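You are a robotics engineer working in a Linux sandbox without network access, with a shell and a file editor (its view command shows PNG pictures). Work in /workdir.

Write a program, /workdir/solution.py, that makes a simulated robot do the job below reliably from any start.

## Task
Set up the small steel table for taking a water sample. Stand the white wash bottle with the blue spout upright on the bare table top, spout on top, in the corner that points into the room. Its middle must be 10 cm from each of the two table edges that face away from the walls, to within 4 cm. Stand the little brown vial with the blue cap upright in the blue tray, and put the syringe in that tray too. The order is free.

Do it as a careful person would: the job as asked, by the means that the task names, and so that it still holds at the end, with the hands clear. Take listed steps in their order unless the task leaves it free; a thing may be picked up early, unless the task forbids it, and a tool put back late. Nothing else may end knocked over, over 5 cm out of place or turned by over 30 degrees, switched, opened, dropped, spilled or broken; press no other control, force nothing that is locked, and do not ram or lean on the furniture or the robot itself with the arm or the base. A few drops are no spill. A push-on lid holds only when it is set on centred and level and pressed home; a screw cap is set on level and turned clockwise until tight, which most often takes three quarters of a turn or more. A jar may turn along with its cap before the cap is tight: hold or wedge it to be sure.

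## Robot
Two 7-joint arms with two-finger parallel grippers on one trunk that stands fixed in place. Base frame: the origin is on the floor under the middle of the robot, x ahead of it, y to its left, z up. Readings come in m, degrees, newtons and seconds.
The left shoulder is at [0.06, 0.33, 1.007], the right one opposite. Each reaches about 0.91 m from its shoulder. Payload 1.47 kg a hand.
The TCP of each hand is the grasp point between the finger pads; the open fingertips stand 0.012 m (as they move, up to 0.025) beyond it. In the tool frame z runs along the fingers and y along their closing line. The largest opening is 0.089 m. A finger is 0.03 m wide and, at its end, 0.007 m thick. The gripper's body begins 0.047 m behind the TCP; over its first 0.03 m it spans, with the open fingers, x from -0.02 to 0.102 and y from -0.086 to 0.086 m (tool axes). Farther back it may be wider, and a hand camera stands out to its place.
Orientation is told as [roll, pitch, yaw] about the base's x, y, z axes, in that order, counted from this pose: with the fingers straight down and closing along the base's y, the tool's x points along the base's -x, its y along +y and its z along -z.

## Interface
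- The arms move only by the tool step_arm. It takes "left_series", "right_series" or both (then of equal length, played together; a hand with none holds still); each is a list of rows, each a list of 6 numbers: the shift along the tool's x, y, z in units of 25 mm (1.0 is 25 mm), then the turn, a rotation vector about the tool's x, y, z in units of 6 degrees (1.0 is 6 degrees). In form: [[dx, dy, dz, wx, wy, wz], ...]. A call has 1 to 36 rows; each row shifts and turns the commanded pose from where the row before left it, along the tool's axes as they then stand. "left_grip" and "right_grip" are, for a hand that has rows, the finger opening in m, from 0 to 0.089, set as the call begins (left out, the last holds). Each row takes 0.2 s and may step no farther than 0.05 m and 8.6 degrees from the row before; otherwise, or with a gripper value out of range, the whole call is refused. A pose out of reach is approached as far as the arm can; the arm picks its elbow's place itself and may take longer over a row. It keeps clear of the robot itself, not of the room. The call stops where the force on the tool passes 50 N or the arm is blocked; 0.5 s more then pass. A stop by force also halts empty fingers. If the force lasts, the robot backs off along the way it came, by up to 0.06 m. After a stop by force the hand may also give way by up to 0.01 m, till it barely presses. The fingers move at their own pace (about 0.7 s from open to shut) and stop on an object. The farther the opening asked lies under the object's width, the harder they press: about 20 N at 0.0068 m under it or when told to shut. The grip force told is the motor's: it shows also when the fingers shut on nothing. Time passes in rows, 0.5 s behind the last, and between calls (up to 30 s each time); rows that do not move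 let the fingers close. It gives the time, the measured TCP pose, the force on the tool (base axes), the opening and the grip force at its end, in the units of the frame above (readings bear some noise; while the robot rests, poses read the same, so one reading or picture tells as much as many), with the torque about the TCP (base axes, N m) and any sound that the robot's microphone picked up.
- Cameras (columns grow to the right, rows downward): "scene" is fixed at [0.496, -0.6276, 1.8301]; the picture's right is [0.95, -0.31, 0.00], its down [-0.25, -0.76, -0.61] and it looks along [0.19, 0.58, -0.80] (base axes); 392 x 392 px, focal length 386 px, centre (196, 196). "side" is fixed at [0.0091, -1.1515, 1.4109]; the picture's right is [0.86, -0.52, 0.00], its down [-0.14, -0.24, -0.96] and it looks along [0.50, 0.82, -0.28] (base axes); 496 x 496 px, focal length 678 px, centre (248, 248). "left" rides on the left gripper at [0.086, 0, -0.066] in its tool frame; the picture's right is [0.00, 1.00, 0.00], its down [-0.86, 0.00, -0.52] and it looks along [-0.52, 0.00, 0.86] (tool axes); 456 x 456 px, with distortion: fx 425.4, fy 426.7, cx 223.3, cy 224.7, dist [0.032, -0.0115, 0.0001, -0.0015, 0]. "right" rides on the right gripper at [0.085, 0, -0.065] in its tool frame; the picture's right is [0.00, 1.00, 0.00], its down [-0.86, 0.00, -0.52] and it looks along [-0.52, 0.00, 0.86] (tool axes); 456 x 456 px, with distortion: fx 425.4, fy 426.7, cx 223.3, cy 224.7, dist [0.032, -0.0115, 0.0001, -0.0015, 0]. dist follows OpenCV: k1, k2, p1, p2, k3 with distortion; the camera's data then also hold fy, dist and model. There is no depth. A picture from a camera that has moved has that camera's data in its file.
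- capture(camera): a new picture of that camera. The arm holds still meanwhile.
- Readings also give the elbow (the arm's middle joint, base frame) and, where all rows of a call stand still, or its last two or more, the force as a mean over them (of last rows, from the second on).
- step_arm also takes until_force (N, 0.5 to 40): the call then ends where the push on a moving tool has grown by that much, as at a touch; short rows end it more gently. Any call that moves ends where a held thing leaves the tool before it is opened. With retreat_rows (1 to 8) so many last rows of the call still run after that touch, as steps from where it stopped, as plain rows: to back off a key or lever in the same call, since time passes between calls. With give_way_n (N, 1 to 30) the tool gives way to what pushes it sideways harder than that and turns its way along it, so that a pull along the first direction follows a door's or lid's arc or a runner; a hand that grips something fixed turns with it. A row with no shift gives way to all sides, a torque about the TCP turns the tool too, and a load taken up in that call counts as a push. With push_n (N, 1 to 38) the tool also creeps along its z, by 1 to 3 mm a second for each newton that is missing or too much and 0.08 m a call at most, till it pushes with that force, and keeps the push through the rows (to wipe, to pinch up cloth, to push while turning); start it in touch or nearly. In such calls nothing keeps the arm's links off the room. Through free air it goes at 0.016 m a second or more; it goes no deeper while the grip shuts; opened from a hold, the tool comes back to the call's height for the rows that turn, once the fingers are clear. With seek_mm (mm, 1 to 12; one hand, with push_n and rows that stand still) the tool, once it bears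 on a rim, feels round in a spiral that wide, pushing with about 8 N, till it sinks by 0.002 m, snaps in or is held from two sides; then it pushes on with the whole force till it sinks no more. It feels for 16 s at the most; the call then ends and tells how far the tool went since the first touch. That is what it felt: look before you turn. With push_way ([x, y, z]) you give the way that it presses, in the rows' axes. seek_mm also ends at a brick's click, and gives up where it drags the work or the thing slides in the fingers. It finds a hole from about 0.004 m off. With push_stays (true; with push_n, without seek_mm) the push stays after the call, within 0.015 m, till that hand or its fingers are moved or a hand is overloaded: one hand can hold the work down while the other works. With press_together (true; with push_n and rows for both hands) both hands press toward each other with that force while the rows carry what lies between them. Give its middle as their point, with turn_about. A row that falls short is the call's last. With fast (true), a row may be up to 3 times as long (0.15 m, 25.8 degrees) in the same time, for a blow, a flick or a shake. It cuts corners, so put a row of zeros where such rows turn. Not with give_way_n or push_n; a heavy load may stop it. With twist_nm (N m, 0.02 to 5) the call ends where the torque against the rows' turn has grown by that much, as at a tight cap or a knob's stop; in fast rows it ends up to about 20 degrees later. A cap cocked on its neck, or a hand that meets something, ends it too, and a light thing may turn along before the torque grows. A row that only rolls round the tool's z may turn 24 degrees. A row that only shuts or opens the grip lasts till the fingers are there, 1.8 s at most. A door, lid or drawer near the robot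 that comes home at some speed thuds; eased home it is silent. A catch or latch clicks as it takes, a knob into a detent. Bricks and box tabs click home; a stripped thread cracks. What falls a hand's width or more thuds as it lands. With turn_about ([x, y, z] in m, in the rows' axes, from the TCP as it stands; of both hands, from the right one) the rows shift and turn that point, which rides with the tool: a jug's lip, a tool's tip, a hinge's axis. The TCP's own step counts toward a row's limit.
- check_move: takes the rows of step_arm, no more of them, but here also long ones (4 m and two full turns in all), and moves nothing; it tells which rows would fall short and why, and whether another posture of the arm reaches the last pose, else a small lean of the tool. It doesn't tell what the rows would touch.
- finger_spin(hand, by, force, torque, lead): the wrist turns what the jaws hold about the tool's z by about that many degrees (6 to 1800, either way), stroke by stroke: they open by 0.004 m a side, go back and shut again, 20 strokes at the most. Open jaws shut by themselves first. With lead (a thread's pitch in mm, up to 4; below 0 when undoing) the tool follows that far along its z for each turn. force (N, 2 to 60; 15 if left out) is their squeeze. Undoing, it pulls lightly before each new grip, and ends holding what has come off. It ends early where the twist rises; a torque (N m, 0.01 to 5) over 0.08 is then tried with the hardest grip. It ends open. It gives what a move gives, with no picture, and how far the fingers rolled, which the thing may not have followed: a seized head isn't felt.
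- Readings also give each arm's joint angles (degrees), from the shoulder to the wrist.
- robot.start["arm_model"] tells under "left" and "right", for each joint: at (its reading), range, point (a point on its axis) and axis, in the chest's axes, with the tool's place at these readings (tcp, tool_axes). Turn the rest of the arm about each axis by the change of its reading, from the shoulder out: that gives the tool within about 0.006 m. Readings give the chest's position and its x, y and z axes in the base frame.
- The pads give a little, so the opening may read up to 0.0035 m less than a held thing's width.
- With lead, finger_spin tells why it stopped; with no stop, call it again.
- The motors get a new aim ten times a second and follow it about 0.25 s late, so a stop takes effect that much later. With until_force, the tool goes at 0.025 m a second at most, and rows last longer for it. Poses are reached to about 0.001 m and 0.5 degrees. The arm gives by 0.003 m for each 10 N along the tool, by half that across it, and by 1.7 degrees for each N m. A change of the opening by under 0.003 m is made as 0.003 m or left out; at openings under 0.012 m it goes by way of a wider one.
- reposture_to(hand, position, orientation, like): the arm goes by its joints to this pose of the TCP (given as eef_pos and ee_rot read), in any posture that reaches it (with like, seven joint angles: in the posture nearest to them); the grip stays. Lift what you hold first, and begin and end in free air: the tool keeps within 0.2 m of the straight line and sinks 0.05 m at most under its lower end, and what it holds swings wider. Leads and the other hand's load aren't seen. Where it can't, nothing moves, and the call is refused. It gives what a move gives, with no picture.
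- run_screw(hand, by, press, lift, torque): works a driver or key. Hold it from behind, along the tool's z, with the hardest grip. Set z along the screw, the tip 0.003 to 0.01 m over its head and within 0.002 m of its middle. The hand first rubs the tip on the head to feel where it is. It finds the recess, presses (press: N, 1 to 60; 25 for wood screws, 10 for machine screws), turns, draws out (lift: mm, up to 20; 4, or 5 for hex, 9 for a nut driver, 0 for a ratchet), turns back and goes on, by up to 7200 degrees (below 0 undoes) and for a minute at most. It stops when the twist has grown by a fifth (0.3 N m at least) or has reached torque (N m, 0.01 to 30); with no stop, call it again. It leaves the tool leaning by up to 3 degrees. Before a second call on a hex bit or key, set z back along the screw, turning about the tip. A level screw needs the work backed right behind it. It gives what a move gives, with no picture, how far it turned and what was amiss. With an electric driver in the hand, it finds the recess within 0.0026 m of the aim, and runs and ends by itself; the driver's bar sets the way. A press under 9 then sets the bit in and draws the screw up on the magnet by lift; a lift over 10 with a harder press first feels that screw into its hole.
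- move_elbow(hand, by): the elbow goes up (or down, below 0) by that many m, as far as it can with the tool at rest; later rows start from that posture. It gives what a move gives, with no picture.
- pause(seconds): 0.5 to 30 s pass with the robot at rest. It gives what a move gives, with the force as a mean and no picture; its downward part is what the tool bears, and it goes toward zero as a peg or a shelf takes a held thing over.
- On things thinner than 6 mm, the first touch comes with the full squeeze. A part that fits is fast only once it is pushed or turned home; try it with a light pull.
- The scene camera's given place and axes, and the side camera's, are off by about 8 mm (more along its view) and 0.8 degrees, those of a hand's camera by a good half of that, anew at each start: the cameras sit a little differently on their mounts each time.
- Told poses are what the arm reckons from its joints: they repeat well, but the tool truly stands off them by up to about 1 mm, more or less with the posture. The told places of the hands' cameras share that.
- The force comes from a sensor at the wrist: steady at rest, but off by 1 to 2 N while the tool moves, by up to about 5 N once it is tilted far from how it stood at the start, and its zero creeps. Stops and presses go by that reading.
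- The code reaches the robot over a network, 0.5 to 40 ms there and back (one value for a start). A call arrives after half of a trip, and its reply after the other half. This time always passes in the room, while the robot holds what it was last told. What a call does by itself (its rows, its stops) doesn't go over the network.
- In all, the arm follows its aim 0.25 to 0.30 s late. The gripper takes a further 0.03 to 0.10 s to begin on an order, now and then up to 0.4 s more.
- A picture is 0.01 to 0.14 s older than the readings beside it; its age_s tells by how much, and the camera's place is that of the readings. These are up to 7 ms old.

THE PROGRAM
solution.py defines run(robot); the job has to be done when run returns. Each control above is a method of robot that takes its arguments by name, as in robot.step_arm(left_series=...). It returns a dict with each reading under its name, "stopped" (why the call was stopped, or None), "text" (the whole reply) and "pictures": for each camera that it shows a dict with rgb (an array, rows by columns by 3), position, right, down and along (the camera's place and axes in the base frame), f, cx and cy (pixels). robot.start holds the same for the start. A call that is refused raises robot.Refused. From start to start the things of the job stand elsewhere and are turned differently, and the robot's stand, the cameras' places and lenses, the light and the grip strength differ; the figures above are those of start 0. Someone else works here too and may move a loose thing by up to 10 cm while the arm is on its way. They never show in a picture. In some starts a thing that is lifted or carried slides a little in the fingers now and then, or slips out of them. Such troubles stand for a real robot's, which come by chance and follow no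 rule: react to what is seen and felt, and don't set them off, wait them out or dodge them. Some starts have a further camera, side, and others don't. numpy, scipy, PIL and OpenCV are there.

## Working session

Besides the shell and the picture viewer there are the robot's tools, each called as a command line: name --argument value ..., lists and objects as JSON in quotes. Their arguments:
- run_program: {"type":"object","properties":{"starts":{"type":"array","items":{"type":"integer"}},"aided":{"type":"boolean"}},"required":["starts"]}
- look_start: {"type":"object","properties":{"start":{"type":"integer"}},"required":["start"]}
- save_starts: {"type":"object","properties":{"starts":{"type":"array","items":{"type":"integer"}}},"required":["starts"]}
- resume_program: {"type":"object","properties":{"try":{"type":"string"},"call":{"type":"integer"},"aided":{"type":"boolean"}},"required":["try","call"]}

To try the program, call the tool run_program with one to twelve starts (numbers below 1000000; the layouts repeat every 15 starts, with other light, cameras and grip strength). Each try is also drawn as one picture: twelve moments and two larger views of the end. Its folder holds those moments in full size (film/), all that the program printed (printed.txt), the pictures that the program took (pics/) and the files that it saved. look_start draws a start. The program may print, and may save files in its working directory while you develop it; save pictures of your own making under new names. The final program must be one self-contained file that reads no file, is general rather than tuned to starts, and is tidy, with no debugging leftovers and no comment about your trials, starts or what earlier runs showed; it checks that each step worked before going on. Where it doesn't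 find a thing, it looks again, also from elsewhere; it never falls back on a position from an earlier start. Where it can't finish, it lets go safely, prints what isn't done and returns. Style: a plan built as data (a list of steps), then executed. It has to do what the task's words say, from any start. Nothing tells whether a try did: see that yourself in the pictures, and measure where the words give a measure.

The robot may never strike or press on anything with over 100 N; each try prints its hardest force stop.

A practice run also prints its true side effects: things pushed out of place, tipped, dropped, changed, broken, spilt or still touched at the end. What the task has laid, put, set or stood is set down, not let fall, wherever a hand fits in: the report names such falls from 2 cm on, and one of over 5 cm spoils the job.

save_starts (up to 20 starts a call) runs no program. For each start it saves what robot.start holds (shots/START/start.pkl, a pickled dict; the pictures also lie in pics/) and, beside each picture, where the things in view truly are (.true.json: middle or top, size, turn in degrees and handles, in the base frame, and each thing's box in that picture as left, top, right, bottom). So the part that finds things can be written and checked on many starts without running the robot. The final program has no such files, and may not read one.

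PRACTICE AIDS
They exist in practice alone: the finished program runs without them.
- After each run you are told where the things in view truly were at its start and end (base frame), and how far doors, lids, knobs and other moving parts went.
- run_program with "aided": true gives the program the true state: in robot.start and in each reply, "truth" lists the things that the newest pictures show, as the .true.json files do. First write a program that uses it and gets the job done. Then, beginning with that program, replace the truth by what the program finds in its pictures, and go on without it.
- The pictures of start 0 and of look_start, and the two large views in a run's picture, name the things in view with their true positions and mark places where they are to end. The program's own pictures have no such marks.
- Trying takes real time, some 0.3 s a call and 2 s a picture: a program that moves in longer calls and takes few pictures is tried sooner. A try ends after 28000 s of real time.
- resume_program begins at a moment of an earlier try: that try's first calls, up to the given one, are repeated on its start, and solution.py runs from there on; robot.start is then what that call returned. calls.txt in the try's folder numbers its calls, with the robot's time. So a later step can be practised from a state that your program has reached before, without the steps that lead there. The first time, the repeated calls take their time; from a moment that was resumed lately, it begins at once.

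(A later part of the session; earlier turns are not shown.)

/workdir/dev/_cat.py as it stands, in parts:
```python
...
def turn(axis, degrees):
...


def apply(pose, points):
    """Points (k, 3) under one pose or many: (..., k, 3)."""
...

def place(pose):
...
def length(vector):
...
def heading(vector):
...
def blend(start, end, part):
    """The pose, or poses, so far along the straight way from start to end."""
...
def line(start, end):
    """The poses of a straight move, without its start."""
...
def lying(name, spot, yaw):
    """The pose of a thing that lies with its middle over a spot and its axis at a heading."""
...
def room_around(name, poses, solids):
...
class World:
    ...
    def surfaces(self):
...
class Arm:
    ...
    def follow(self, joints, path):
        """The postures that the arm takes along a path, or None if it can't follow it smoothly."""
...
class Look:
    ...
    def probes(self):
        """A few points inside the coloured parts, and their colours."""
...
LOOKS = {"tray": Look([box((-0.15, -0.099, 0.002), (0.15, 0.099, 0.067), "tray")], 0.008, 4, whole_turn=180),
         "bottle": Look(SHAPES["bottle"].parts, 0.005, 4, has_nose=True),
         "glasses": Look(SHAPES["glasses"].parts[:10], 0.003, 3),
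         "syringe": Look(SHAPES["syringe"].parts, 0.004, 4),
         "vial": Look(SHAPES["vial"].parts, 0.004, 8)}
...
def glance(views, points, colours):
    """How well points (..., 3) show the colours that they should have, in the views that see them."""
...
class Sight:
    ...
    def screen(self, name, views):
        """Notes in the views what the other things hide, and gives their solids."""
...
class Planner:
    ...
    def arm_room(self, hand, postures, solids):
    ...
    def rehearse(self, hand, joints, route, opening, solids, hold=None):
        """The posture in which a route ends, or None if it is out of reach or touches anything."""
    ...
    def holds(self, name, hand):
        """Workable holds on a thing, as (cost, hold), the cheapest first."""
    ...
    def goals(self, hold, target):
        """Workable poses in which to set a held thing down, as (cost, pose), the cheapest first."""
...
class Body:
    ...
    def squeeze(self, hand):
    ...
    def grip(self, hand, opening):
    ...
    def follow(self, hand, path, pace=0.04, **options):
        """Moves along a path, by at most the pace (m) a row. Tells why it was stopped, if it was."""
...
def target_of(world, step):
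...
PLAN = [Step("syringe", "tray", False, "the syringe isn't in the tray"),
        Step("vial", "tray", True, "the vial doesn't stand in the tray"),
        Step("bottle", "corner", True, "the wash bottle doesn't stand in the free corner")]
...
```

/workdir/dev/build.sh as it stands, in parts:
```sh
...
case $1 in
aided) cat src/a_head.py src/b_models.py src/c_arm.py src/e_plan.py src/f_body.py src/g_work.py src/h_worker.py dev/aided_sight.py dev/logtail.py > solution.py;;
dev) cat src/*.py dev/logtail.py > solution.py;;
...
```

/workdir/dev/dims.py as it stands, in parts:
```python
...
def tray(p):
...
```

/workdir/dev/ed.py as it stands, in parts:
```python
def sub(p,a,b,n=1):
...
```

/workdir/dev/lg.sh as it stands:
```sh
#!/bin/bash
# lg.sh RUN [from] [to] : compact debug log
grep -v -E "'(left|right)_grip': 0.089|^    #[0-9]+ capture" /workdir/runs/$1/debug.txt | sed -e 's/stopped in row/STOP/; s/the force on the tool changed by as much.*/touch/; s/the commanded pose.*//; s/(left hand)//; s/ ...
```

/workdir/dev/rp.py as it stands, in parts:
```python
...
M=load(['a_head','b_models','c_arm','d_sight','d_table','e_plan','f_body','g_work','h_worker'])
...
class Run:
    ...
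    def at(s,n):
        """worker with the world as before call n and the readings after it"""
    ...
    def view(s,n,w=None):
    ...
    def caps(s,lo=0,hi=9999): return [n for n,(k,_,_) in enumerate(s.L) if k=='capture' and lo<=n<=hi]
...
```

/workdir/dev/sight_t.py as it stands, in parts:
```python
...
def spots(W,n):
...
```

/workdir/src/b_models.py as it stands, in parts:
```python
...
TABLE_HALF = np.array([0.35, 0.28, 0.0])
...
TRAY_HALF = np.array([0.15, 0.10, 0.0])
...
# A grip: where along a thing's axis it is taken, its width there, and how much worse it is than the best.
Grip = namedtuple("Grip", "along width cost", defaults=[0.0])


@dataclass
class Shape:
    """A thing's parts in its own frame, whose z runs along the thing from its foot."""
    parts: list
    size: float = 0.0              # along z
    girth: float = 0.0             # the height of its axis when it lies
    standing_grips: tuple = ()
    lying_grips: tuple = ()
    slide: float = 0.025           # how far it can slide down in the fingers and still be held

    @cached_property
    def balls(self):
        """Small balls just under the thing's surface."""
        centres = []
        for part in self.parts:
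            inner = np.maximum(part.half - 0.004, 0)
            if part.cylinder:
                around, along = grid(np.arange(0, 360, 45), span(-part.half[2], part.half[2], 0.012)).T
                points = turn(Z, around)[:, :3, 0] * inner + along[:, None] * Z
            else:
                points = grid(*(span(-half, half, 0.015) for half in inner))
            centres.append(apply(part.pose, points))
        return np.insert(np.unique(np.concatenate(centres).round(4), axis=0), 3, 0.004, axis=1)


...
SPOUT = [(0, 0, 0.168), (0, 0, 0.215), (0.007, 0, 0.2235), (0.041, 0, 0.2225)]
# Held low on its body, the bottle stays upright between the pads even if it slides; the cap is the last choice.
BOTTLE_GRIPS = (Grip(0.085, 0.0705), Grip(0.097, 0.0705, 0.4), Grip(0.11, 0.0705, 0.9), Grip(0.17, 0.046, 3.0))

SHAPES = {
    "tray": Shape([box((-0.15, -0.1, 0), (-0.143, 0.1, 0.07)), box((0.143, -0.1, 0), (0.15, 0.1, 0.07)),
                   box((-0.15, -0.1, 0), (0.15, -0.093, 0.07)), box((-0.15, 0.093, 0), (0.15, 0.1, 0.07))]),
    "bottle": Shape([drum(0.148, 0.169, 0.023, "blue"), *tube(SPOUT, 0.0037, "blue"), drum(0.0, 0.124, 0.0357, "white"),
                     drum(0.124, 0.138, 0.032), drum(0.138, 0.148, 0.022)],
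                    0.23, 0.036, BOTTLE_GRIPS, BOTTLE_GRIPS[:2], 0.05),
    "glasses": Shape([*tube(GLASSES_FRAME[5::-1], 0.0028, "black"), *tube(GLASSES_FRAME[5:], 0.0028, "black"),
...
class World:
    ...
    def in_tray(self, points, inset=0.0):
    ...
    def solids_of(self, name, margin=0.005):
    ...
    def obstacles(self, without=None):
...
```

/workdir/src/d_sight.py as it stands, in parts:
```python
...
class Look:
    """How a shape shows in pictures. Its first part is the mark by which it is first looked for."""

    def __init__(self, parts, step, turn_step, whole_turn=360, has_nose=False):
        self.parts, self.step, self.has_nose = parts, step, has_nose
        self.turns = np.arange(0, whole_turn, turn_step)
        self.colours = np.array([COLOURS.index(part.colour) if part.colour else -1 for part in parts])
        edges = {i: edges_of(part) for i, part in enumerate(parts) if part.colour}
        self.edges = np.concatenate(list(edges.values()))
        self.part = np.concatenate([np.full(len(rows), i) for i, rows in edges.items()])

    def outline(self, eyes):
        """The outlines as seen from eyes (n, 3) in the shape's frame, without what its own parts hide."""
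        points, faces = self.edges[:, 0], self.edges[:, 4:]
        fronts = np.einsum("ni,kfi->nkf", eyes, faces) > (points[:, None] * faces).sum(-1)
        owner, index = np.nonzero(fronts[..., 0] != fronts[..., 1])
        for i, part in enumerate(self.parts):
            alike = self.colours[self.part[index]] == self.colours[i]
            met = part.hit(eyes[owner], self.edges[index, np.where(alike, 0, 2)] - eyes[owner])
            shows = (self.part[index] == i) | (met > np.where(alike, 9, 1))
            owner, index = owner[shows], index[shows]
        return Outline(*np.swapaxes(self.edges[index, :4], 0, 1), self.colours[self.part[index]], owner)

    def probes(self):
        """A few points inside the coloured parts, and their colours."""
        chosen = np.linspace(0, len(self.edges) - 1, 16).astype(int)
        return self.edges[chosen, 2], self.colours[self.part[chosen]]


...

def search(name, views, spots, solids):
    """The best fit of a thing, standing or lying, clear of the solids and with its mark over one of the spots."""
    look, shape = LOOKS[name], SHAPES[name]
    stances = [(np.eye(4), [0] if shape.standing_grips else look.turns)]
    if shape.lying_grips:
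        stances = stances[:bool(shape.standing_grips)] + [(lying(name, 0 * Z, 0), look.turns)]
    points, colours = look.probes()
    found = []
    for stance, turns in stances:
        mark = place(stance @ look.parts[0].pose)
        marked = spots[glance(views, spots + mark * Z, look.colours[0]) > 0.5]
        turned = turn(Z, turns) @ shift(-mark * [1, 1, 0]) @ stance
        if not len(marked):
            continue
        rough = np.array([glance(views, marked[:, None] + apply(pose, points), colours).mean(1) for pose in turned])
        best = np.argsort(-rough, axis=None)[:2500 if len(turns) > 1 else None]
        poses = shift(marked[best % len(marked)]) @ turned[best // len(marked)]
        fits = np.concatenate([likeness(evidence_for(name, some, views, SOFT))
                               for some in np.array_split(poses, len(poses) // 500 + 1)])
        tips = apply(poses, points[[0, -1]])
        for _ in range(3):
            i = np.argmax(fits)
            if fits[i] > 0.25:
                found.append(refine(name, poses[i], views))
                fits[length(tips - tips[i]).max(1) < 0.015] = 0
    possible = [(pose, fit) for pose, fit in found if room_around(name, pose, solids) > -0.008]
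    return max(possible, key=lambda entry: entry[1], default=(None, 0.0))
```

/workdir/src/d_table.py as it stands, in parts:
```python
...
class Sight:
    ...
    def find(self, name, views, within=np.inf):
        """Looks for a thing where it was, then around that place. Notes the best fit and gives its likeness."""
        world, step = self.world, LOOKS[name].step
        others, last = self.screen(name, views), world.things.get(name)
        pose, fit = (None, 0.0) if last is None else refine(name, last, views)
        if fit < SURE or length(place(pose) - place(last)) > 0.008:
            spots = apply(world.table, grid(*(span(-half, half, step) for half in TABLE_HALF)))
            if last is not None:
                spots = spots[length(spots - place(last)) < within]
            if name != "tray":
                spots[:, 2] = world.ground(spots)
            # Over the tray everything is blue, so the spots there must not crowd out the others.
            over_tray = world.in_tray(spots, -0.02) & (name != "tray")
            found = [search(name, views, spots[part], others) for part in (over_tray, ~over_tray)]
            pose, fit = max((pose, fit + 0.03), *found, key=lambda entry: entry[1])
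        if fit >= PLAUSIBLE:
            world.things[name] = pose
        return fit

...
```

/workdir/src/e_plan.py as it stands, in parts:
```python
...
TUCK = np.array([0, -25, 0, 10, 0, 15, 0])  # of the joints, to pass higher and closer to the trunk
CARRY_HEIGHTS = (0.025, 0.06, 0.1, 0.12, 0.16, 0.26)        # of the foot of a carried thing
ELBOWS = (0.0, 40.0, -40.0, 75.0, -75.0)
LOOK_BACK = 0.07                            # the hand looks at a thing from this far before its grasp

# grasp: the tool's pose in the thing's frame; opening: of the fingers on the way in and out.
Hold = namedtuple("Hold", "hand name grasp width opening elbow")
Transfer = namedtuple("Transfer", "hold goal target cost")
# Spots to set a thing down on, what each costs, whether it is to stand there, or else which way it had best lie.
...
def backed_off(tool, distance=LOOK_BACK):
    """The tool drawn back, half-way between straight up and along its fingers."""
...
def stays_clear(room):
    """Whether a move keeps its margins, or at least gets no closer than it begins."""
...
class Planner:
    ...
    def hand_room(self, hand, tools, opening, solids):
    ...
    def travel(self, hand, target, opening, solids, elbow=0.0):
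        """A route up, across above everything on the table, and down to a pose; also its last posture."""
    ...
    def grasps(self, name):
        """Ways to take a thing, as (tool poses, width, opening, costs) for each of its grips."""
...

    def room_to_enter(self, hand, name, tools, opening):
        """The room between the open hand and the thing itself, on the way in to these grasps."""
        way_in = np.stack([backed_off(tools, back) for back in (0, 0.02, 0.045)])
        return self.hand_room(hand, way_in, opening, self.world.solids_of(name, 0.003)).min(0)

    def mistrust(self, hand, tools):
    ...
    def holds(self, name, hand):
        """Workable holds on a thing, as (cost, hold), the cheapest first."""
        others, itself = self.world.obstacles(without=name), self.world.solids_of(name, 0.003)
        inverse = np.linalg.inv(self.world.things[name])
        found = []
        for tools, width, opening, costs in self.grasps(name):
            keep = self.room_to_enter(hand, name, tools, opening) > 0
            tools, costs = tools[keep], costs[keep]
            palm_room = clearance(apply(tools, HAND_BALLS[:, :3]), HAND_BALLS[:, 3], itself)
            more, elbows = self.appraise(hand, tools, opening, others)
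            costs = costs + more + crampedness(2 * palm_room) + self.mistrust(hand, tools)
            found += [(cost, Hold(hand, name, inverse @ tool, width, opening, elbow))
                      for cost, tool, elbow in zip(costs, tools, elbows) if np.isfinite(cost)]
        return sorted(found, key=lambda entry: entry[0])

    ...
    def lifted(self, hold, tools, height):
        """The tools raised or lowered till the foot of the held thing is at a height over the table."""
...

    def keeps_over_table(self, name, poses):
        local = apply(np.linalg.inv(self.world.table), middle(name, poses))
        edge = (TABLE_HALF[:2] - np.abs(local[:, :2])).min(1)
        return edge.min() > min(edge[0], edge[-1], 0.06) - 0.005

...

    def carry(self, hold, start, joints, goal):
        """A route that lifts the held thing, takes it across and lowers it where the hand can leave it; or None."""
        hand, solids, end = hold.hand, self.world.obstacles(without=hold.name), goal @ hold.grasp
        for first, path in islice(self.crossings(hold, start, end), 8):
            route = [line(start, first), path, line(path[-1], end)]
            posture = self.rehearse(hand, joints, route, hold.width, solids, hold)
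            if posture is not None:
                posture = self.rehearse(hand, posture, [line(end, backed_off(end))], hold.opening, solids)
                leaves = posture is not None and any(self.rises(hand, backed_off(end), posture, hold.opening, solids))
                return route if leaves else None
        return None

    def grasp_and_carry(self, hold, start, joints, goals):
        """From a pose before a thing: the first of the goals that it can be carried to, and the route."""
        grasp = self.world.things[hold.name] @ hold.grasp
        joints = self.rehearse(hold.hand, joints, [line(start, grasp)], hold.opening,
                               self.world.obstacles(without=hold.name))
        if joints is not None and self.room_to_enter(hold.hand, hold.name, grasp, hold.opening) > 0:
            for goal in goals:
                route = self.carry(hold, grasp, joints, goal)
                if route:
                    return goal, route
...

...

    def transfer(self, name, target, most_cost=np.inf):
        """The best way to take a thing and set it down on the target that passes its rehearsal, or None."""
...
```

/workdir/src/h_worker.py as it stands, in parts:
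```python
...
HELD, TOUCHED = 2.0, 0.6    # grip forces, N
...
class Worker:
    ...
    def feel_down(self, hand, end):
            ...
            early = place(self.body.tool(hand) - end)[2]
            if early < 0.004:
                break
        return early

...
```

View /workdir/dev/v.png

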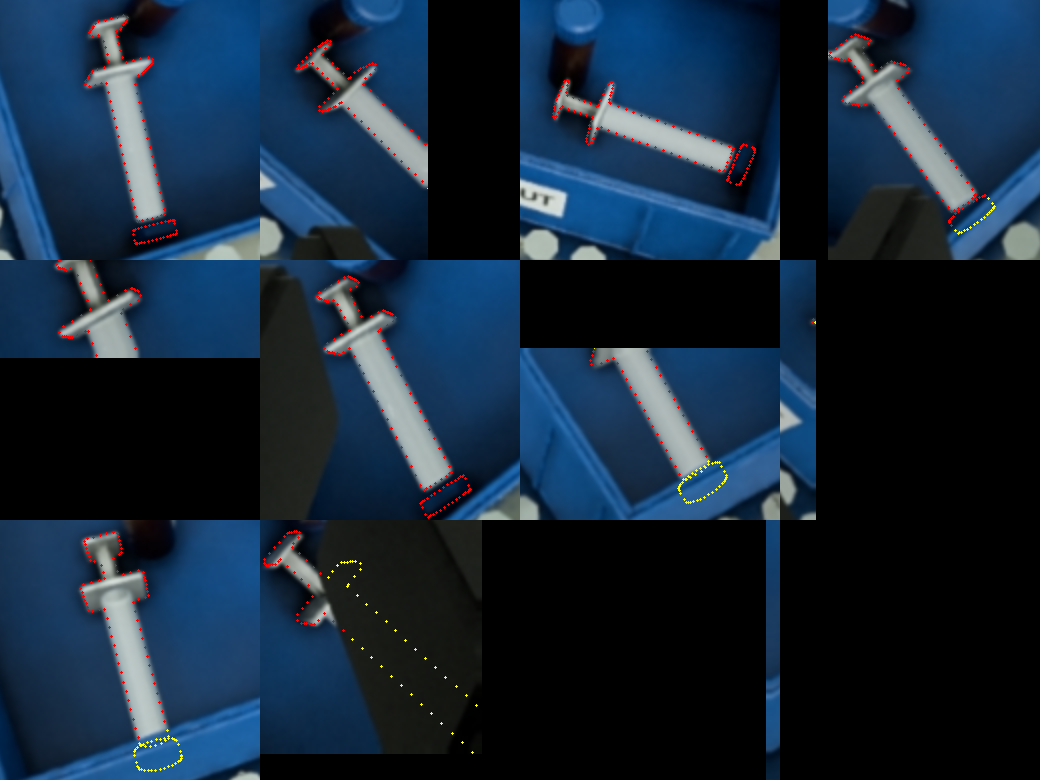

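```bash
cd /workdir/dev; cat > dbg.py <<'E'
from rp import *
R=Run('022_start120')
ns=R.caps()[-12:]
w=R.at(len(R.L)-1)
views=[R.view(n,w) for n in ns][:6]
pose=M.lying('syringe',np.array([0.745,-0.075,0.854]),44)
others=w.sight.screen('syringe',views)
look=M.LOOKS['syringe']
for i in (0,1):
    print('mark',i,M.glance(views,M.place(pose@look.parts[i].pose)[None],look.colours[i]))
print('room',M.room_around('syringe',pose,others))
P,C=look.probes(); print('rough',M.glance(views,M.apply(pose,P),C).round(2))
E
OMP_NUM_THREADS=1 python3 dbg.py; cat sight_t.py | head -60
```

```text
mark 0 [0.445]
mark 1 [0.998]
room 0.0018681129786252866
rough [0.27 0.34 0.49 1.   1.   1.   1.   1.   1.   1.   1.   0.46 0.69 0.96 0.16 0.25]
from calib import *
from fake import load
import time
M=load(['a_head','b_models','c_arm','d_sight','d_table','f_body'])
Mo=pickle.load(open('/workdir/dev/mounts.pkl','rb'))
def truth_world(k):
    s=int(k['run'].split('start')[1]); c,u,v=geo.tframe(s%15); W=M.World(); W.table=M.standing(c,M.heading(u)); T=k['truth']
    for n in ('tray','glasses','bottle','vial','syringe'):
        if n not in T: continue
        t=T[n]; c=np.array(t.get('centre',t.get('top')))
        if n=='tray': W.things[n]=M.standing(np.r_[c[:2],0.85],t['yaw'])
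        elif n=='glasses': W.things[n]=M.standing(np.r_[c[:2],0.85],t['yaw']+180)
        elif n=='syringe' or t['tilt']>45: W.things[n]=M.lying(n,c-[0,0,M.SHAPES[n].girth],t['yaw'])
        else: W.things[n]=M.standing(c-[0,0,M.SHAPES[n].size/2],t['yaw'])@M.shift([-0.004*(n=='bottle'),0,0])
    return W
def own_balls(k):
    h=k['cam']; t,R=geo.tool(k['state'],h); b=M.finger_balls(k['state'][h+'_gripper_width']); return np.c_[b[:,:3]@R.T+t,b[:,3]]
def true_view(k): return M.View(corrected(k['pic'],Mo[k['run'],k['cam']]))
def draw(im,V,n,pose,col=(0,0,255),z=1):
    o=M.LOOKS[n].outline(M.apply(np.linalg.inv(pose),[V.pose[:3,3]])); P=V.to_camera(M.apply(pose,o.points))
    for uv,s in zip(V.pixels(P),V.locate(P)[2]): cv2.circle(im,tuple(((np.clip(uv,-99,999)+0.5)*z).astype(int).tolist()),1,col if s else (0,255,255),-1)
def shown(V,size=380): return cv2.resize(np.clip(V.rgb[:,:,::-1]*140,0,255).astype(np.uint8),(size,size))
def err(n,a,b):
    if a is None: return 9,999
    d=np.linalg.norm((M.middle(n,a)-M.middle(n,b))[:2]); ax=0 if M.is_upright(b) else 2
    y=0 if n=='vial' and M.is_upright(b) else abs((M.heading(a[:3,ax])-M.heading(b[:3,ax])+180)%360-180)
    if n=='tray': y=min(y,180-y)
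    return d+(M.is_upright(a)!=M.is_upright(b)),y
def spots(W,n):
    st=M.LOOKS[n].step; S=M.apply(W.table,M.grid(M.span(-0.35,0.35,st),M.span(-0.28,0.28,st),[0]))
    if n!='tray': S[:,2]=W.ground(S)
    return S
def hand_view(k):
    h=k['cam']; t,R=geo.tool(k['state'],h); T=M.shift(t); T[:3,:3]=R
    return M.HandView(k['pic'],h,T,k['state'][h+'_gripper_width'])

Mo2=pickle.load(open('/workdir/dev/mounts2.pkl','rb'))
def cal_view(k):
    V=hand_view(k); V.pose=V.told@Mo2[k['run'],k['cam']]; return V
def others(W,n): return [s for m in W.things if m!=n and m!='glasses' for s in W.solids_of(m,0)]
```

```bash
cd /workdir; dev/lg.sh 022_start121 | grep -v -E "find (tray|glasses)" | awk '/TRANSFER syringe/{p=1} p' | cut -c1-130 | head -64
```

```text
TRANSFER syringe left cost 2.3 tilt 8 at 0.056 op 0.046 el -40.0 to [ 0.564 -0.068  0.861]
#60 t153.8 left {'left_grip': 0.046} z 1.3065 w 0.0465 g 0.0 F [-0.4, 0.3, -0.3]  
find syringe 1v 0.65 [0.736 0.286 0.861] lying 143
find syringe 1v 0.66 [0.735 0.285 0.861] lying 142
find syringe 1v 0.52 [0.735 0.286 0.861] lying 143
#71 t166.2 left {'until_force': 6.0} z 0.9087 w 0.0465 g 0.1 F [-0.3, 0.3, 0.1]  
find syringe 1v 0.53 [0.734 0.286 0.861] lying 144
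#73 t169.2 left {'until_force': 6.0} z 0.8784 w 0.0465 g 0.0 F [-0.3, -0.2, 0.0]  
find syringe 1v 0.54 [0.735 0.286 0.861] lying 143
#75 t171.2 left {'left_grip': 0.012} z 0.8786 w 0.0155 g 18.2 F [-0.3, -0.1, 0.2]  
#76 t172.1 left {} z 0.9005 w 0.0155 g 18.4 F [0.0, 0.1, -0.3]  
#77 t174.5 left {} z 0.8993 w 0.0155 g 17.8 F [-0.1, -0.4, -0.1]  
#78 t177.1 left {} z 0.9 w 0.0155 g 17.7 F [-0.2, -0.2, -0.1]  
#79 t179.4 left {} z 0.8999 w 0.0155 g 17.7 F [0.0, -0.2, 0.2]  
#80 t182.0 left {} z 0.9003 w 0.0155 g 17.7 F [0.1, 0.0, -0.2]  
#81 t186.1 left {'until_force': 3.0} z 0.8784 w 0.0155 g 18.0 F [-0.3, -0.2, 0.7] STOP 18 : touch
touch -0.3 mm
#82 t187.1 left {'left_grip': 0.046} z 0.8784 w 0.0465 g 0.1 F [-0.1, -0.3, 0.1]  
find syringe 1v 0.61 [ 0.564 -0.069  0.861] lying -165
TRANSFER syringe left cost 3.2 tilt 30 at 0.081 op 0.046 el 0.0 to [0.844 0.085 0.865]
#89 t202.7 left {'left_grip': 0.046} z 1.3066 w 0.046 g 0.0 F [-0.1, -0.1, -0.3]  
find syringe 1v 0.81 [ 0.566 -0.067  0.861] lying -165
find syringe 1v 0.78 [ 0.566 -0.067  0.861] lying -165
find syringe 1v 0.78 [ 0.566 -0.068  0.861] lying -165
#98 t215.0 left {'until_force': 6.0} z 0.9085 w 0.046 g 0.1 F [-0.4, -0.1, -0.2]  
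find syringe 1v 0.77 [ 0.565 -0.068  0.861] lying -165
#100 t217.3 left {'until_force': 6.0} z 0.8798 w 0.046 g 0.0 F [-0.1, -0.1, -0.4]  
find syringe 1v 0.70 [ 0.565 -0.068  0.861] lying -165
#102 t218.4 left {'left_grip': 0.012} z 0.8796 w 0.0315 g 28.2 F [-0.2, -0.1, -0.3]  
#103 t219.3 left {'left_grip': 0.046} z 0.8796 w 0.046 g 0.0 F [-0.2, -0.1, -0.6]  
!! move_thing the fingers didn't close on the syringe
SURVEY
table [0.7868 0.0077 0.85  ] -44.88 6 views [-2.9 -2.8  0.7] [-1.5 -2.8  8.6]
find bottle 6v 0.68 [0.486 0.056 0.965] up 144
find syringe 6v 0.69 [ 0.567 -0.067  0.861] lying -165
find vial 6v 0.74 [0.525 0.151 0.88 ] up 0
TRANSFER syringe left cost 4.5 tilt 31 at 0.068 op 0.046 el 0.0 to [0.836 0.102 0.865]
#131 t267.9 left {'left_grip': 0.046} z 1.3066 w 0.046 g 0.1 F [-0.3, -0.1, -0.1]  
find syringe 1v 0.81 [ 0.566 -0.067  0.861] lying -165
find syringe 1v 0.76 [ 0.566 -0.067  0.861] lying -165
find syringe 1v 0.74 [ 0.566 -0.067  0.861] lying -165
#140 t280.3 left {'until_force': 6.0} z 0.9103 w 0.046 g 0.0 F [-0.3, -0.4, 0.1]  
find syringe 1v 0.69 [ 0.612 -0.094  0.861] lying -166
#142 t281.7 left {'left_grip': 0.046} z 0.9107 w 0.046 g 0.1 F [-0.2, -0.3, 0.1]  
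!! move_thing the syringe isn't where it should be
SURVEY
table [0.7865 0.0072 0.85  ] -44.87 6 views [-3.  -2.5  1. ] [-2.1 -3.1  8.4]
find bottle 6v 0.71 [0.486 0.056 0.965] up 143
find syringe 6v 0.72 [ 0.613 -0.095  0.861] lying -167
find vial 6v 0.76 [0.523 0.15  0.88 ] up 0
TRANSFER syringe left cost 3.1 tilt 41 at 0.073 op 0.046 el 0.0 to [0.888 0.092 0.865]
#171 t328.7 left {'left_grip': 0.046} z 1.3064 w 0.0465 g 0.0 F [-0.1, 0.0, -0.1]  
find syringe 1v 0.81 [ 0.612 -0.094  0.861] lying -166
find syringe 1v 0.77 [ 0.611 -0.095  0.861] lying -167
find syringe 1v 0.76 [ 0.611 -0.095  0.861] lying -166
#180 t340.1 left {'until_force': 6.0} z 0.9095 w 0.0465 g 0.1 F [-0.1, -0.4, 0.3]  
find syringe 1v 0.79 [ 0.611 -0.095  0.861] lying -166
#182 t342.4 left {'until_force': 6.0} z 0.8815 w 0.0465 g 0.1 F [-0.3, -0.4, -0.1]  
find syringe 1v 0.75 [ 0.612 -0.094  0.861] lying -166
#184 t343.5 left {'left_grip': 0.012} z 0.8815 w 0.016 g 17.9 F [-0.3, -0.1, -0.3]  
#185 t346.0 left {} z 0.9777 w 0.016 g 17.7 F [-0.1, -0.2, 0.0]  
#186 t348.6 left {} z 0.9778 w 0.016 g 17.5 F [-0.2, -0.2, 0.2]  
#187 t351.2 left {} z 0.9775 w 0.0155 g 17.4 F [-0.3, -0.4, -0.5]  
#188 t353.7 left {} z 0.9781 w 0.0155 g 17.6 F [-0.3, 0.0, -0.3]  
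```

```bash
cd /workdir; dev/lg.sh 022_start128 | grep -v -E "find (tray|glasses)" | awk '/TRANSFER syringe/{p=1} p' | cut -c1-130 | head -36
```

```text
TRANSFER syringe left cost 1.8 tilt 21 at 0.077 op 0.046 el 0.0 to [0.784 0.022 0.865]
#34 t86.0 left {'left_grip': 0.046} z 1.3072 w 0.0461 g 0.0 F [0.1, -0.2, 0.2]  
find syringe 1v 0.77 [ 0.437 -0.091  0.861] lying 166
find syringe 1v 0.73 [ 0.436 -0.09   0.861] lying 167
find syringe 1v 0.71 [ 0.435 -0.091  0.861] lying 166
#43 t100.3 left {'until_force': 6.0} z 0.9102 w 0.0461 g 0.1 F [0.1, 0.3, -0.1]  
find syringe 1v 0.69 [ 0.435 -0.091  0.861] lying 166
#45 t102.6 left {'until_force': 6.0} z 0.8825 w 0.0461 g 0.2 F [0.1, -0.3, -0.2]  
find syringe 1v 0.62 [ 0.436 -0.091  0.861] lying 166
#47 t104.1 left {'left_grip': 0.012} z 0.8824 w 0.0157 g 17.2 F [-0.1, 0.2, -0.2]  
#48 t106.5 left {} z 0.9779 w 0.0157 g 17.4 F [0.0, -0.1, -0.3]  
#49 t109.1 left {} z 0.977 w 0.0157 g 17.3 F [0.1, -0.1, -0.2]  
#50 t111.7 left {} z 0.978 w 0.0157 g 17.9 F [-0.1, 0.0, -0.4]  
#51 t114.2 left {} z 0.9776 w 0.0157 g 17.6 F [-0.2, 0.1, 0.0]  
#53 t118.2 left {'until_force': 6.0} z 0.9099 w 0.0157 g 17.4 F [0.0, 0.2, -0.2]  
#54 t120.5 left {'until_force': 3.0} z 0.8976 w 0.012 g 0.3 F [0.0, 0.1, 1.2] STOP 11 : the held thing left the tool; 
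#55 t122.1 left {'until_force': 3.0} z 0.8965 w 0.0125 g 0.4 F [-0.1, 0.3, 1.1] STOP 5 : touch
touch 11.1 mm
#56 t123.2 left {'left_grip': 0.046} z 0.8964 w 0.0464 g 0.0 F [0.0, 0.0, 0.1]  
!! move_thing the syringe didn't come down as it should
SURVEY
table [ 0.7512 -0.0988  0.85  ] -45.15 6 views [ 0.9 -0.3 -2.5] [ 1.7 -6.   0.3]
find bottle 6v 0.85 [ 0.85  -0.437  0.965] up 141
find syringe 6v 0.51 [0.775 0.036 0.865] lying -142
find vial 6v 0.63 [ 0.553 -0.14   0.88 ] up 0
find syringe 8v 0.58 [0.775 0.036 0.865] lying -142
TRANSFER bottle right cost 2.0 tilt 80 at 0.086 op 0.089 el 0.0 to [ 0.447 -0.049  0.965]
find bottle 1v 0.75 [ 0.848 -0.436  0.965] up 135
find bottle 1v 0.79 [ 0.847 -0.436  0.965] up 133
find bottle 1v 0.78 [ 0.848 -0.435  0.965] up 138
#106 t199.6 right {'until_force': 6.0} z 0.9591 w 0.0888 g 0.1 F [-0.4, 0.2, -0.4]  
find bottle 1v 0.71 [ 0.848 -0.434  0.965] up 142
#108 t202.2 right {'until_force': 6.0} z 0.9367 w 0.0888 g 0.1 F [-0.2, 0.2, -1.0]  
find bottle 1v 0.86 [ 0.848 -0.435  0.965] up 64
#110 t204.9 right {'right_grip': 0.06649999999999999} z 0.9354 w 0.0707 g 10.4 F [-0.3, 0.0, -1.0]  
#111 t205.9 right {} z 0.963 w 0.0707 g 10.0 F [-0.5, -0.3, -4.2]  
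```

```bash
cd /workdir; python3 - <<'E'
import sys; sys.path.insert(0,'dev')
from ed import sub
# 1 marks
sub('src/d_sight.py','''    """How a shape shows in pictures. Its first part is the mark by which it is first looked for."""
''','''    """How a shape shows in pictures."""
''')
sub('src/d_sight.py','''    def probes(self):
''','''    def marks(self):
        """The parts by which the shape is first looked for: the first one of each colour."""
        return [i for i, colour in enumerate(self.colours) if colour >= 0 and colour not in self.colours[:i]]

    def probes(self):
''')
sub('src/d_sight.py','''def search(name, views, spots, solids):
    """The best fit of a thing, standing or lying, clear of the solids and with its mark over one of the spots."""
''','''def search(name, views, spots, part, solids):
    """The best fit of a thing, standing or lying, clear of the solids and with this part over one of the spots."""
''')
sub('src/d_sight.py','''        mark = place(stance @ look.parts[0].pose)
        marked = spots[glance(views, spots + mark * Z, look.colours[0]) > 0.5]
''','''        mark = place(stance @ look.parts[part].pose)
        marked = spots[glance(views, spots + mark * Z, look.colours[part]) > 0.5]
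''')
sub('src/d_table.py','''            # Over the tray everything is blue, so the spots there must not crowd out the others.
            over_tray = world.in_tray(spots, -0.02) & (name != "tray")
            found = [search(name, views, spots[part], others) for part in (over_tray, ~over_tray)]
''','''            # A thing's blue part stands out on the steel; over the blue tray its other colours are tried too.
            over_tray, marks = world.in_tray(spots, -0.02) & (name != "tray"), LOOKS[name].marks()
            found = [search(name, views, spots[~over_tray], marks[0], others)]
            found += [search(name, views, spots[over_tray], mark, others) for mark in marks]
''')
# 2 shut fingers
sub('src/e_plan.py','''    def room_to_enter(self, hand, name, tools, opening):
        """The room between the open hand and the thing itself, on the way in to these grasps."""
        way_in = np.stack([backed_off(tools, back) for back in (0, 0.02, 0.045)])
        return self.hand_room(hand, way_in, opening, self.world.solids_of(name, 0.003)).min(0)
''','''    def can_close_in(self, hand, name, tools, width, opening):
        """Whether the hand passes the thing itself on its way to these grasps, and as the fingers near the grip."""
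        itself = self.world.solids_of(name, 0.003)
        way_in = np.stack([backed_off(tools, back) for back in (0, 0.02, 0.045)])
        return np.minimum(self.hand_room(hand, way_in, opening, itself).min(0),
                          self.hand_room(hand, tools, width + 0.012, itself)) > 0
''')
sub('src/e_plan.py','keep = self.room_to_enter(hand, name, tools, opening) > 0','keep = self.can_close_in(hand, name, tools, width, opening)')
sub('src/e_plan.py','self.room_to_enter(hold.hand, hold.name, grasp, hold.opening) > 0:','self.can_close_in(hold.hand, hold.name, grasp, hold.width, hold.opening):')
# 3 feel_down
sub('src/h_worker.py','''            if early < 0.004:
''','''            if early < 0.004 or self.body.squeeze(hand) < TOUCHED:
''')
# 4 low lanes
sub('src/b_models.py','''Grip = namedtuple("Grip", "along width cost", defaults=[0.0])
''','''Grip = namedtuple("Grip", "along width cost", defaults=[0.0])
# A way to carry: the heights over the table that the thing's foot may keep, and how much worse it is than the best.
Lift = namedtuple("Lift", "heights cost", defaults=[0.0])
LOW = 0.025
ANY_HEIGHT = (LOW, 0.06, 0.1, 0.12, 0.16, 0.26)
''')
sub('src/b_models.py','''    slide: float = 0.025           # how far it can slide down in the fingers and still be held
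''','''    slide: float = 0.025           # how far it can slide down in the fingers and still be held
    lifts: tuple = (Lift(ANY_HEIGHT),)
''')
sub('src/b_models.py','''# Held low on its body, the bottle stays upright between the pads even if it slides; the cap is the last choice.
BOTTLE_GRIPS = (Grip(0.085, 0.0705), Grip(0.097, 0.0705, 0.4), Grip(0.11, 0.0705, 0.9), Grip(0.17, 0.046, 3.0))
''','''# Held low on its body and carried low, the bottle stays upright between the pads even if it slides.
BOTTLE_GRIPS = (Grip(0.085, 0.0705), Grip(0.097, 0.0705, 0.7), Grip(0.11, 0.0705, 1.8), Grip(0.17, 0.046, 3.5))
BOTTLE_LIFTS = (Lift([LOW]), Lift(ANY_HEIGHT, 4.0))
''')
sub('src/b_models.py','0.23, 0.036, BOTTLE_GRIPS, BOTTLE_GRIPS[:2], 0.05),','0.23, 0.036, BOTTLE_GRIPS, BOTTLE_GRIPS[:2], 0.05, BOTTLE_LIFTS),')
sub('src/e_plan.py','''CARRY_HEIGHTS = (0.025, 0.06, 0.1, 0.12, 0.16, 0.26)        # of the foot of a carried thing
''','')
sub('src/e_plan.py','''# grasp: the tool's pose in the thing's frame; opening: of the fingers on the way in and out.
Hold = namedtuple("Hold", "hand name grasp width opening elbow")
''','''# grasp: the tool's pose in the thing's frame; opening: of the fingers on the way in and out; heights: to carry it at.
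Hold = namedtuple("Hold", "hand name grasp width opening elbow heights", defaults=[ANY_HEIGHT])
''')
s=open('src/e_plan.py').read()
a=s.index('    def keeps_over_table'); b=s.index('    def carry(self')
s=s[:a]+'''    def lanes(self, name, start, end):
        """Ways over the table from one spot to another, as rows of corners: straight, bent, or around the tray."""
        world, aside = self.world, turn(Z, heading(end - start))[:3, 1]
        bends = [[start + part * (end - start) + side * out * aside]
                 for out, side, part in chain([(0, 0, 0.5)], product((0.05, 0.1, 0.16), (1, -1), (0.5, 0.2, 0.8)))]
        if "tray" in world.things and not world.in_tray([start, end]).any():
            for gap, way in product((0.02, 0.009), (1, -1)):
                corners = (TRAY_HALF + SHAPES[name].girth + gap) * [(1, 1, 0), (-1, 1, 0), (-1, -1, 0), (1, -1, 0)]
                corners = apply(world.things["tray"], corners[::way])
                bends += [np.roll(corners, first, 0)[:count] for first, count in product(range(4), (2, 3))]
        lanes = [np.vstack([start, *bend, end]) * [1, 1, 0] for bend in bends]
        return sorted(lanes, key=lambda lane: length(np.diff(lane, axis=0)).sum())

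    def keeps_over_table(self, lane, inset):
        edge = (TABLE_HALF - np.abs(apply(np.linalg.inv(self.world.table), lane)))[:, :2].min(1)
        return edge.min() > min(edge[0], edge[-1], inset) - 0.005

    def crossings(self, hold, start, end):
        """Level paths on which the held thing and the hand pass everything: low, roomy and short ones first."""
        solids = self.world.obstacles(without=hold.name)
        lanes = self.lanes(hold.name, place(start), place(end))
        for height, (wanted, inset) in product(hold.heights, ((0.01, 0.06), (0.0, 0.06), (0.0, 0.03))):
            first, last = self.lifted(hold, np.stack([start, end]), height)
            if place(last)[2] < place(end)[2] + 0.005 or (height > LOW and inset < 0.06):
                continue
            found = 0
            for lane in (lane for lane in lanes if self.keeps_over_table(lane, inset)):
                done = np.r_[0, np.cumsum(length(np.diff(lane, axis=0)) + 1e-6)]
                corners = blend(first, last, done / done[-1])
                corners[:, :2, 3] = lane[:, :2]
                path = self.lifted(hold, np.concatenate([line(a, b) for a, b in zip(corners, corners[1:])]), height)
                room = room_around(hold.name, path @ np.linalg.inv(hold.grasp), solids)
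                if (room.min() >= min(wanted, room[0], room[-1])
                        and stays_clear(self.hand_room(hold.hand, path, hold.width, solids))):
                    yield first, path
                    found += 1
                    if found == 2:
                        break

'''+s[b:]
a=s.index('    def transfer(self')
s=s[:a]+'''    def first_feasible(self, options, heights):
        """The first of the transfers that passes its rehearsal with the thing carried at one of these heights."""
        hopeless, rehearsals = [], 0
        for option in options:
            if any(option.hold is other for other in hopeless):
                continue
            hold = option.hold._replace(heights=heights)
            before, joints = backed_off(self.world.things[hold.name] @ hold.grasp), None
            with suppress(NoWay):
                _, joints = self.travel(hold.hand, before, hold.opening, self.world.obstacles(), hold.elbow)
                self.grasp_and_carry(hold, before, joints, [option.goal])
                return option._replace(hold=hold)
            if joints is None or rehearsals > 12:
                hopeless.append(option.hold)
            rehearsals += 1
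            if rehearsals > 60:
                break
        return None

    def transfer(self, name, target, most_cost=np.inf):
        """The best way to take a thing and set it down on the target, or None."""
        options = sorted(self.options(name, target), key=lambda option: option.cost)
        for lift in SHAPES[name].lifts:
            found = self.first_feasible([one for one in options if one.cost + lift.cost < most_cost], lift.heights)
            if found:
                return found._replace(cost=found.cost + lift.cost)
        return None


'''
open('src/e_plan.py','w').write(s)
E
tail -c 200 /tmp/src_backup_w6/e_plan.py | cat -A | tail -4; cd dev; (OMP_NUM_THREADS=1 timeout 550 python3 plantest.py 7 0 > /tmp/p1.txt 2>&1 &  OMP_NUM_THREADS=1 timeout 550 python3 plantest.py 9 8 > /tmp/p2.txt 2>&1; wait); cat /tmp/p1.txt /tmp/p2.txt | sed 's/  rest.*//' | cut -c1-140
```

```text
                break$
        return None$
$
$
start 7
   syringe 117    l c0.2 t10 tilt 10 at 0.043 op 0.046 el 0 lift 0.096 16 12 1 120 10 41 -49 | 33 45 0 68 -1 57 3
   vial    117    r c0.2 t5 tilt 20 at 0.052 op 0.057 el 0 lift 0.099 15 2 0 134 9 25 -18 | 25 43 4 71 -3 45 0
   bottle  9      r c4.6 t27 tilt 40 at 0.175 op 0.076 el 0 lift 0.025 15 42 -1 64 -22 39 36 | -9 33 50 81 12 92 -111
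start 0
   syringe 117    r c0.8 t9 tilt 20 at 0.049 op 0.046 el 0 lift 0.096 32 27 1 100 20 39 -55 | 33 56 -21 56 12 52 18
   vial    117    l c2.2 t4 tilt 30 at 0.051 op 0.057 el 0 lift 0.099 43 37 -1 87 -12 27 21 | 22 54 5 59 -1 38 -6
   bottle  9      r c1.2 t5 tilt 80 at 0.086 op 0.089 el 0 lift 0.025 7 32 5 139 4 -71 -4 | 26 29 19 151 14 -80 -9
start 9
   syringe 117    r c0.2 t6 tilt 10 at 0.059 op 0.046 el 0 lift 0.096 7 46 0 67 -9 62 61 | -14 8 -1 126 0 37 -1
   vial    117    r c0.4 t4 tilt 0 at 0.052 op 0.057 el 0 lift 0.099 14 -30 0 156 0 54 -6 | -6 16 -20 108 7 57 1
   bottle  9      l c3.0 t5 tilt 70 at 0.099 op 0.089 el 40 lift 0.025 52 70 42 48 37 28 -88 | 10 82 92 116 32 -53 -104
start 8
   syringe 117    l c1.8 t11 tilt 21 at 0.077 op 0.046 el 0 lift 0.096 50 10 -1 128 -15 22 51 | 28 52 -8 61 7 46 22
   vial    117    l c1.1 t11 tilt 50 at 0.049 op 0.057 el 0 lift 0.099 18 32 36 114 46 -17 -59 | 50 73 -59 59 32 28 34
   bottle  9      r c1.9 t3 tilt 80 at 0.086 op 0.089 el 0 lift 0.025 -14 55 0 88 -22 -45 13 | 24 26 19 160 13 -86 -7
```

```bash
cd /workdir/dev; cat > dbg.py <<'E'
from rp import *
from contextlib import suppress
R=Run('022_start127')
n=[i for i in range(87,100)][-1]
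w=R.at(93); P=w.planner; W=w.world; P.attempts=[]
inv=np.linalg.inv(W.table)
for k,v in W.things.items(): print(k,M.place(inv@v),M.heading((inv@v)[:3,0]).round())
print({h:M.apply(inv,[a.shoulder]) for h,a in w.body.arms.items()})
T=M.target_of(W,M.PLAN[2])
for h in M.HANDS:
    H=P.holds('bottle',h)
    seen=set()
    for c,hold in H:
        g=W.things['bottle']@hold.grasp; key=(round(hold.grasp[2,3],2),round(np.degrees(np.arccos(-g[2,2]))))
        if key in seen or key[0]>0.15: continue
        seen.add(key); G=P.goals(hold,T)
        print(h,key,round(c,2),'head',M.heading((inv@g)[:3,2]).round(),'el',hold.elbow,'goals',[(round(c,1),M.heading((inv@p@hold.grasp)[:3,2]).round()) for c,p in G[:4]])
E
OMP_NUM_THREADS=1 python3 dbg.py 2>&1 | sed 's/np.float64//g'
```

```text
tray [-0.063 -0.047  0.   ] 88.0
bottle [ 0.162 -0.036  0.   ] -39.0
glasses [0.212 0.107 0.   ] -0.0
syringe [-0.008 -0.072  0.015] -166.0
vial [-0.061  0.014  0.004] 45.0
{'left': array([[-0.743, -0.232,  0.157]]), 'right': array([[-0.279, -0.702,  0.157]])}
right ((0.09), 80) 2.26 head 66.0 el -75.0 goals [((0.5), (90.0)), ((0.8), (75.0)), ((1.0), (-15.0)), ((1.3), (90.0))]
right ((0.1), 80) 2.26 head 66.0 el -75.0 goals [((0.2), (105.0)), ((0.3), (90.0)), ((0.7), (75.0)), ((1.1), (90.0))]
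right ((0.11), 70) 2.47 head 66.0 el 0.0 goals [((0.1), (90.0)), ((0.4), (75.0)), ((0.9), (90.0)), ((1.0), (90.0))]
right ((0.1), 70) 2.68 head 66.0 el 0.0 goals [((0.1), (90.0)), ((0.3), (75.0)), ((0.9), (90.0)), ((1.0), (90.0))]
right ((0.09), 70) 2.74 head 66.0 el -75.0 goals [((0.1), (90.0)), ((0.3), (75.0)), ((1.0), (90.0)), ((1.0), (90.0))]
right ((0.11), 80) 3.07 head 66.0 el -40.0 goals [((0.2), (90.0)), ((0.2), (105.0)), ((0.6), (75.0)), ((1.0), (90.0))]
right ((0.11), 60) 4.02 head 51.0 el 0.0 goals [((0.1), (90.0)), ((0.3), (75.0)), ((0.9), (90.0)), ((1.0), (90.0))]
```

```bash
cd /workdir/dev; cat > dbg.py <<'E'
from rp import *
R=Run('022_start127')
w=R.at(93); P=w.planner; W=w.world; P.attempts=[]
inv=np.linalg.inv(W.table)
T=M.target_of(W,M.PLAN[2])
opts=sorted(P.options('bottle',T),key=lambda o:o.cost)
for o in opts[:14]:
    hold=o.hold._replace(heights=[0.025]); g=W.things['bottle']@hold.grasp; end=o.goal@hold.grasp
    msg=f"{o.cost:.1f} {hold.hand} at {hold.grasp[2,3]:.3f} tilt {np.degrees(np.arccos(-g[2,2])):.0f} el {hold.elbow} head {M.heading((inv@g)[:3,2]):.0f}->{M.heading((inv@end)[:3,2]):.0f}"
    try: _,q=P.travel(hold.hand,M.backed_off(g),hold.opening,W.obstacles(),hold.elbow)
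    except M.NoWay: print(msg,'no travel'); continue
    sol=W.obstacles(without='bottle')
    q=P.rehearse(hold.hand,q,[M.line(M.backed_off(g),g)],hold.opening,sol)
    if q is None: print(msg,'no grasp'); continue
    C=list(P.crossings(hold,g,end)); print(msg,q.round(),len(C),'crossings')
    arm=w.body.arms[hold.hand]
    for first,path in C[:1]:
        full=np.concatenate([M.line(g,first),path]); Q=arm.follow(q,full)
        if Q is None:
            k=max(i for i in range(1,len(full)) if arm.follow(q,full[:i]) is not None); print('    unfollowable at',k,len(full),M.place(inv@full[k]),arm.follow(q,full[:k])[-1].round())
        else:
            r=P.arm_room(hold.hand,Q,sol+W.surfaces()); print('    arm room',r.min().round(3),r.argmin(),len(r),Q[r.argmin()].round(),Q[-1].round(),M.place(inv@full[r.argmin()]))
E
OMP_NUM_THREADS=1 python3 dbg.py 2>&1 | sed 's/np.float64//g'
```

```text
2.5 right at 0.098 tilt 80 el -75.0 head 66->105 [ 38.  76. -67.  79. -18. -55.  74.] 1 crossings
    unfollowable at 15 87 [ 0.08  -0.234  0.123] [ 50.  67. -76. 123. -24. -90.  66.]
2.6 right at 0.112 tilt 70 el 0.0 head 66->90 [-25.  63.  66.  87.  36. -28. -86.] 1 crossings
    unfollowable at 42 87 [0.088 0.128 0.137] [ 18.  69.  15.  40.  44.   5. -60.]
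2.8 right at 0.086 tilt 80 el -75.0 head 66->90 [ 33.  70. -53.  80. -20. -53.  60.] 0 crossings
2.8 right at 0.099 tilt 70 el 0.0 head 66->90 [-25.  66.  67.  87.  34. -29. -86.] 1 crossings
    unfollowable at 42 87 [0.088 0.128 0.124] [ 17.  70.  17.  40.  44.   4. -62.]
2.9 right at 0.087 tilt 70 el -75.0 head 66->90 no travel
3.3 right at 0.111 tilt 80 el -40.0 head 66->90 [ 25.  59. -35.  83. -25. -48.  45.] 1 crossings
    unfollowable at 39 87 [0.087 0.084 0.136] [ 19.  69. -23.  48. -47. -33.  61.]
3.5 right at 0.098 tilt 80 el -75.0 head 66->-15 [ 38.  76. -67.  79. -18. -55.  74.] 1 crossings
    arm room -0.104 32 42 [132.  89. -89. 128.  13.  46.  81.] [112.  89. -91.  82.  10.  90.  89.] [-0.157 -0.239  0.123]
3.5 right at 0.112 tilt 70 el 0.0 head 66->75 [-25.  63.  66.  87.  36. -28. -86.] 1 crossings
    unfollowable at 38 88 [0.086 0.07  0.137] [  3.  59.  44.  63.  59. -18. -91.]
3.6 right at 0.086 tilt 80 el -75.0 head 66->-0 [ 33.  70. -53.  80. -20. -53.  60.] 1 crossings
    arm room -0.098 39 42 [131. 106. -96. 112.  30.  66.  72.] [124. 105. -98. 101.  27.  73.  75.] [-0.24  -0.203  0.111]
3.7 right at 0.112 tilt 70 el -75.0 head 51->90 [ 37.  51. -39.  91. -14. -27.  42.] 1 crossings
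    unfollowable at 41 87 [0.088 0.113 0.137] [  9.  67.  16.  48. -55.  -3.  38.]
3.9 right at 0.099 tilt 70 el 0.0 head 66->90 [-25.  66.  67.  87.  34. -29. -86.] 1 crossings
    unfollowable at 42 88 [0.088 0.128 0.124] [ 17.  70.  17.  40.  44.   4. -62.]
3.9 right at 0.087 tilt 70 el -75.0 head 66->75 no travel
4.0 right at 0.086 tilt 80 el 0.0 head 111->90 no travel
4.0 right at 0.099 tilt 70 el -75.0 head 51->90 [ 37.  53. -40.  91. -13. -28.  43.] 1 crossings
    unfollowable at 39 87 [0.087 0.084 0.124] [ 18.  59.  -9.  61. -49. -16.  52.]
```

```bash
cd /workdir/dev; cat > dbg.py <<'E'
from rp import *
R=Run('022_start127')
w=R.at(93); P=w.planner; W=w.world; P.attempts=[]
inv=np.linalg.inv(W.table); arm=w.body.arms['right']; print(arm.low,arm.high)
T=M.target_of(W,M.PLAN[2])
opts=sorted(P.options('bottle',T),key=lambda o:o.cost)
sol=W.obstacles(without='bottle')
for o in opts[:6]:
    hold=o.hold; g=W.things['bottle']@hold.grasp; end=o.goal@hold.grasp
    print(f"{o.cost:.1f} {hold.hand} at {hold.grasp[2,3]:.3f} tilt {np.degrees(np.arccos(-g[2,2])):.0f} el {hold.elbow} head {M.heading((inv@g)[:3,2]):.0f}->{M.heading((inv@end)[:3,2]):.0f}")
    first,last=P.lifted(hold,np.stack([g,end]),0.025)
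    for lane in P.lanes('bottle',M.place(g),M.place(end)):
        L=M.apply(inv,lane)[:,:2]
        if len(lane)!=4 or L[1:3,1].max()>-0.2 or L[1,0]<0: continue
        done=np.r_[0,np.cumsum(M.length(np.diff(lane,axis=0)))]; c=M.blend(first,last,done/done[-1]); c[:,:2,3]=lane[:,:2]
        path=P.lifted(hold,np.concatenate([M.line(a,b) for a,b in zip(c,c[1:])]),0.025)
        room=M.room_around('bottle',path@np.linalg.inv(hold.grasp),sol); hr=P.hand_room('right',path,hold.width,sol)
        print('   ',L.round(3).tolist(),P.keeps_over_table(lane,0.03),'room',room.min().round(4),room.argmin(),'hand',hr.min().round(3),hr.argmin(),len(path))
E
OMP_NUM_THREADS=1 python3 dbg.py 2>&1 | sed 's/np.float64//g'
```

```text
[-175. -116. -175.   -3. -175.  -95. -175.] [175. 118. 175. 181. 175. 178. 175.]
2.5 right at 0.098 tilt 80 el -75.0 head 66->105
    [[0.159, -0.042], [0.074, -0.248], [-0.215, -0.237], [-0.248, -0.187]] True room -0.0024 31 hand 0.035 13 39
    [[0.159, -0.042], [0.085, -0.259], [-0.227, -0.247], [-0.248, -0.187]] False room 0.0087 32 hand 0.041 13 42
2.6 right at 0.112 tilt 70 el 0.0 head 66->90
    [[0.159, -0.042], [0.074, -0.248], [-0.215, -0.237], [-0.25, -0.187]] True room -0.0008 31 hand 0.046 13 40
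    [[0.159, -0.042], [0.085, -0.259], [-0.227, -0.247], [-0.25, -0.187]] False room 0.0103 33 hand 0.051 13 42
2.8 right at 0.086 tilt 80 el -75.0 head 66->90
    [[0.159, -0.042], [0.074, -0.248], [-0.215, -0.237], [-0.25, -0.187]] True room -0.0011 31 hand 0.024 13 40
    [[0.159, -0.042], [0.085, -0.259], [-0.227, -0.247], [-0.25, -0.187]] False room 0.0099 33 hand 0.03 5 42
2.8 right at 0.099 tilt 70 el 0.0 head 66->90
    [[0.159, -0.042], [0.074, -0.248], [-0.215, -0.237], [-0.25, -0.187]] True room -0.0008 31 hand 0.035 13 40
    [[0.159, -0.042], [0.085, -0.259], [-0.227, -0.247], [-0.25, -0.187]] False room 0.0103 33 hand 0.041 13 42
2.9 right at 0.087 tilt 70 el -75.0 head 66->90
    [[0.159, -0.042], [0.074, -0.248], [-0.215, -0.237], [-0.25, -0.187]] True room -0.0008 31 hand 0.024 13 40
    [[0.159, -0.042], [0.085, -0.259], [-0.227, -0.247], [-0.25, -0.187]] False room 0.0103 33 hand 0.032 13 42
3.3 right at 0.111 tilt 80 el -40.0 head 66->90
    [[0.159, -0.042], [0.074, -0.248], [-0.215, -0.237], [-0.25, -0.187]] True room -0.0011 31 hand 0.045 5 40
    [[0.159, -0.042], [0.085, -0.259], [-0.227, -0.247], [-0.25, -0.187]] False room 0.0099 33 hand 0.05 4 42
```

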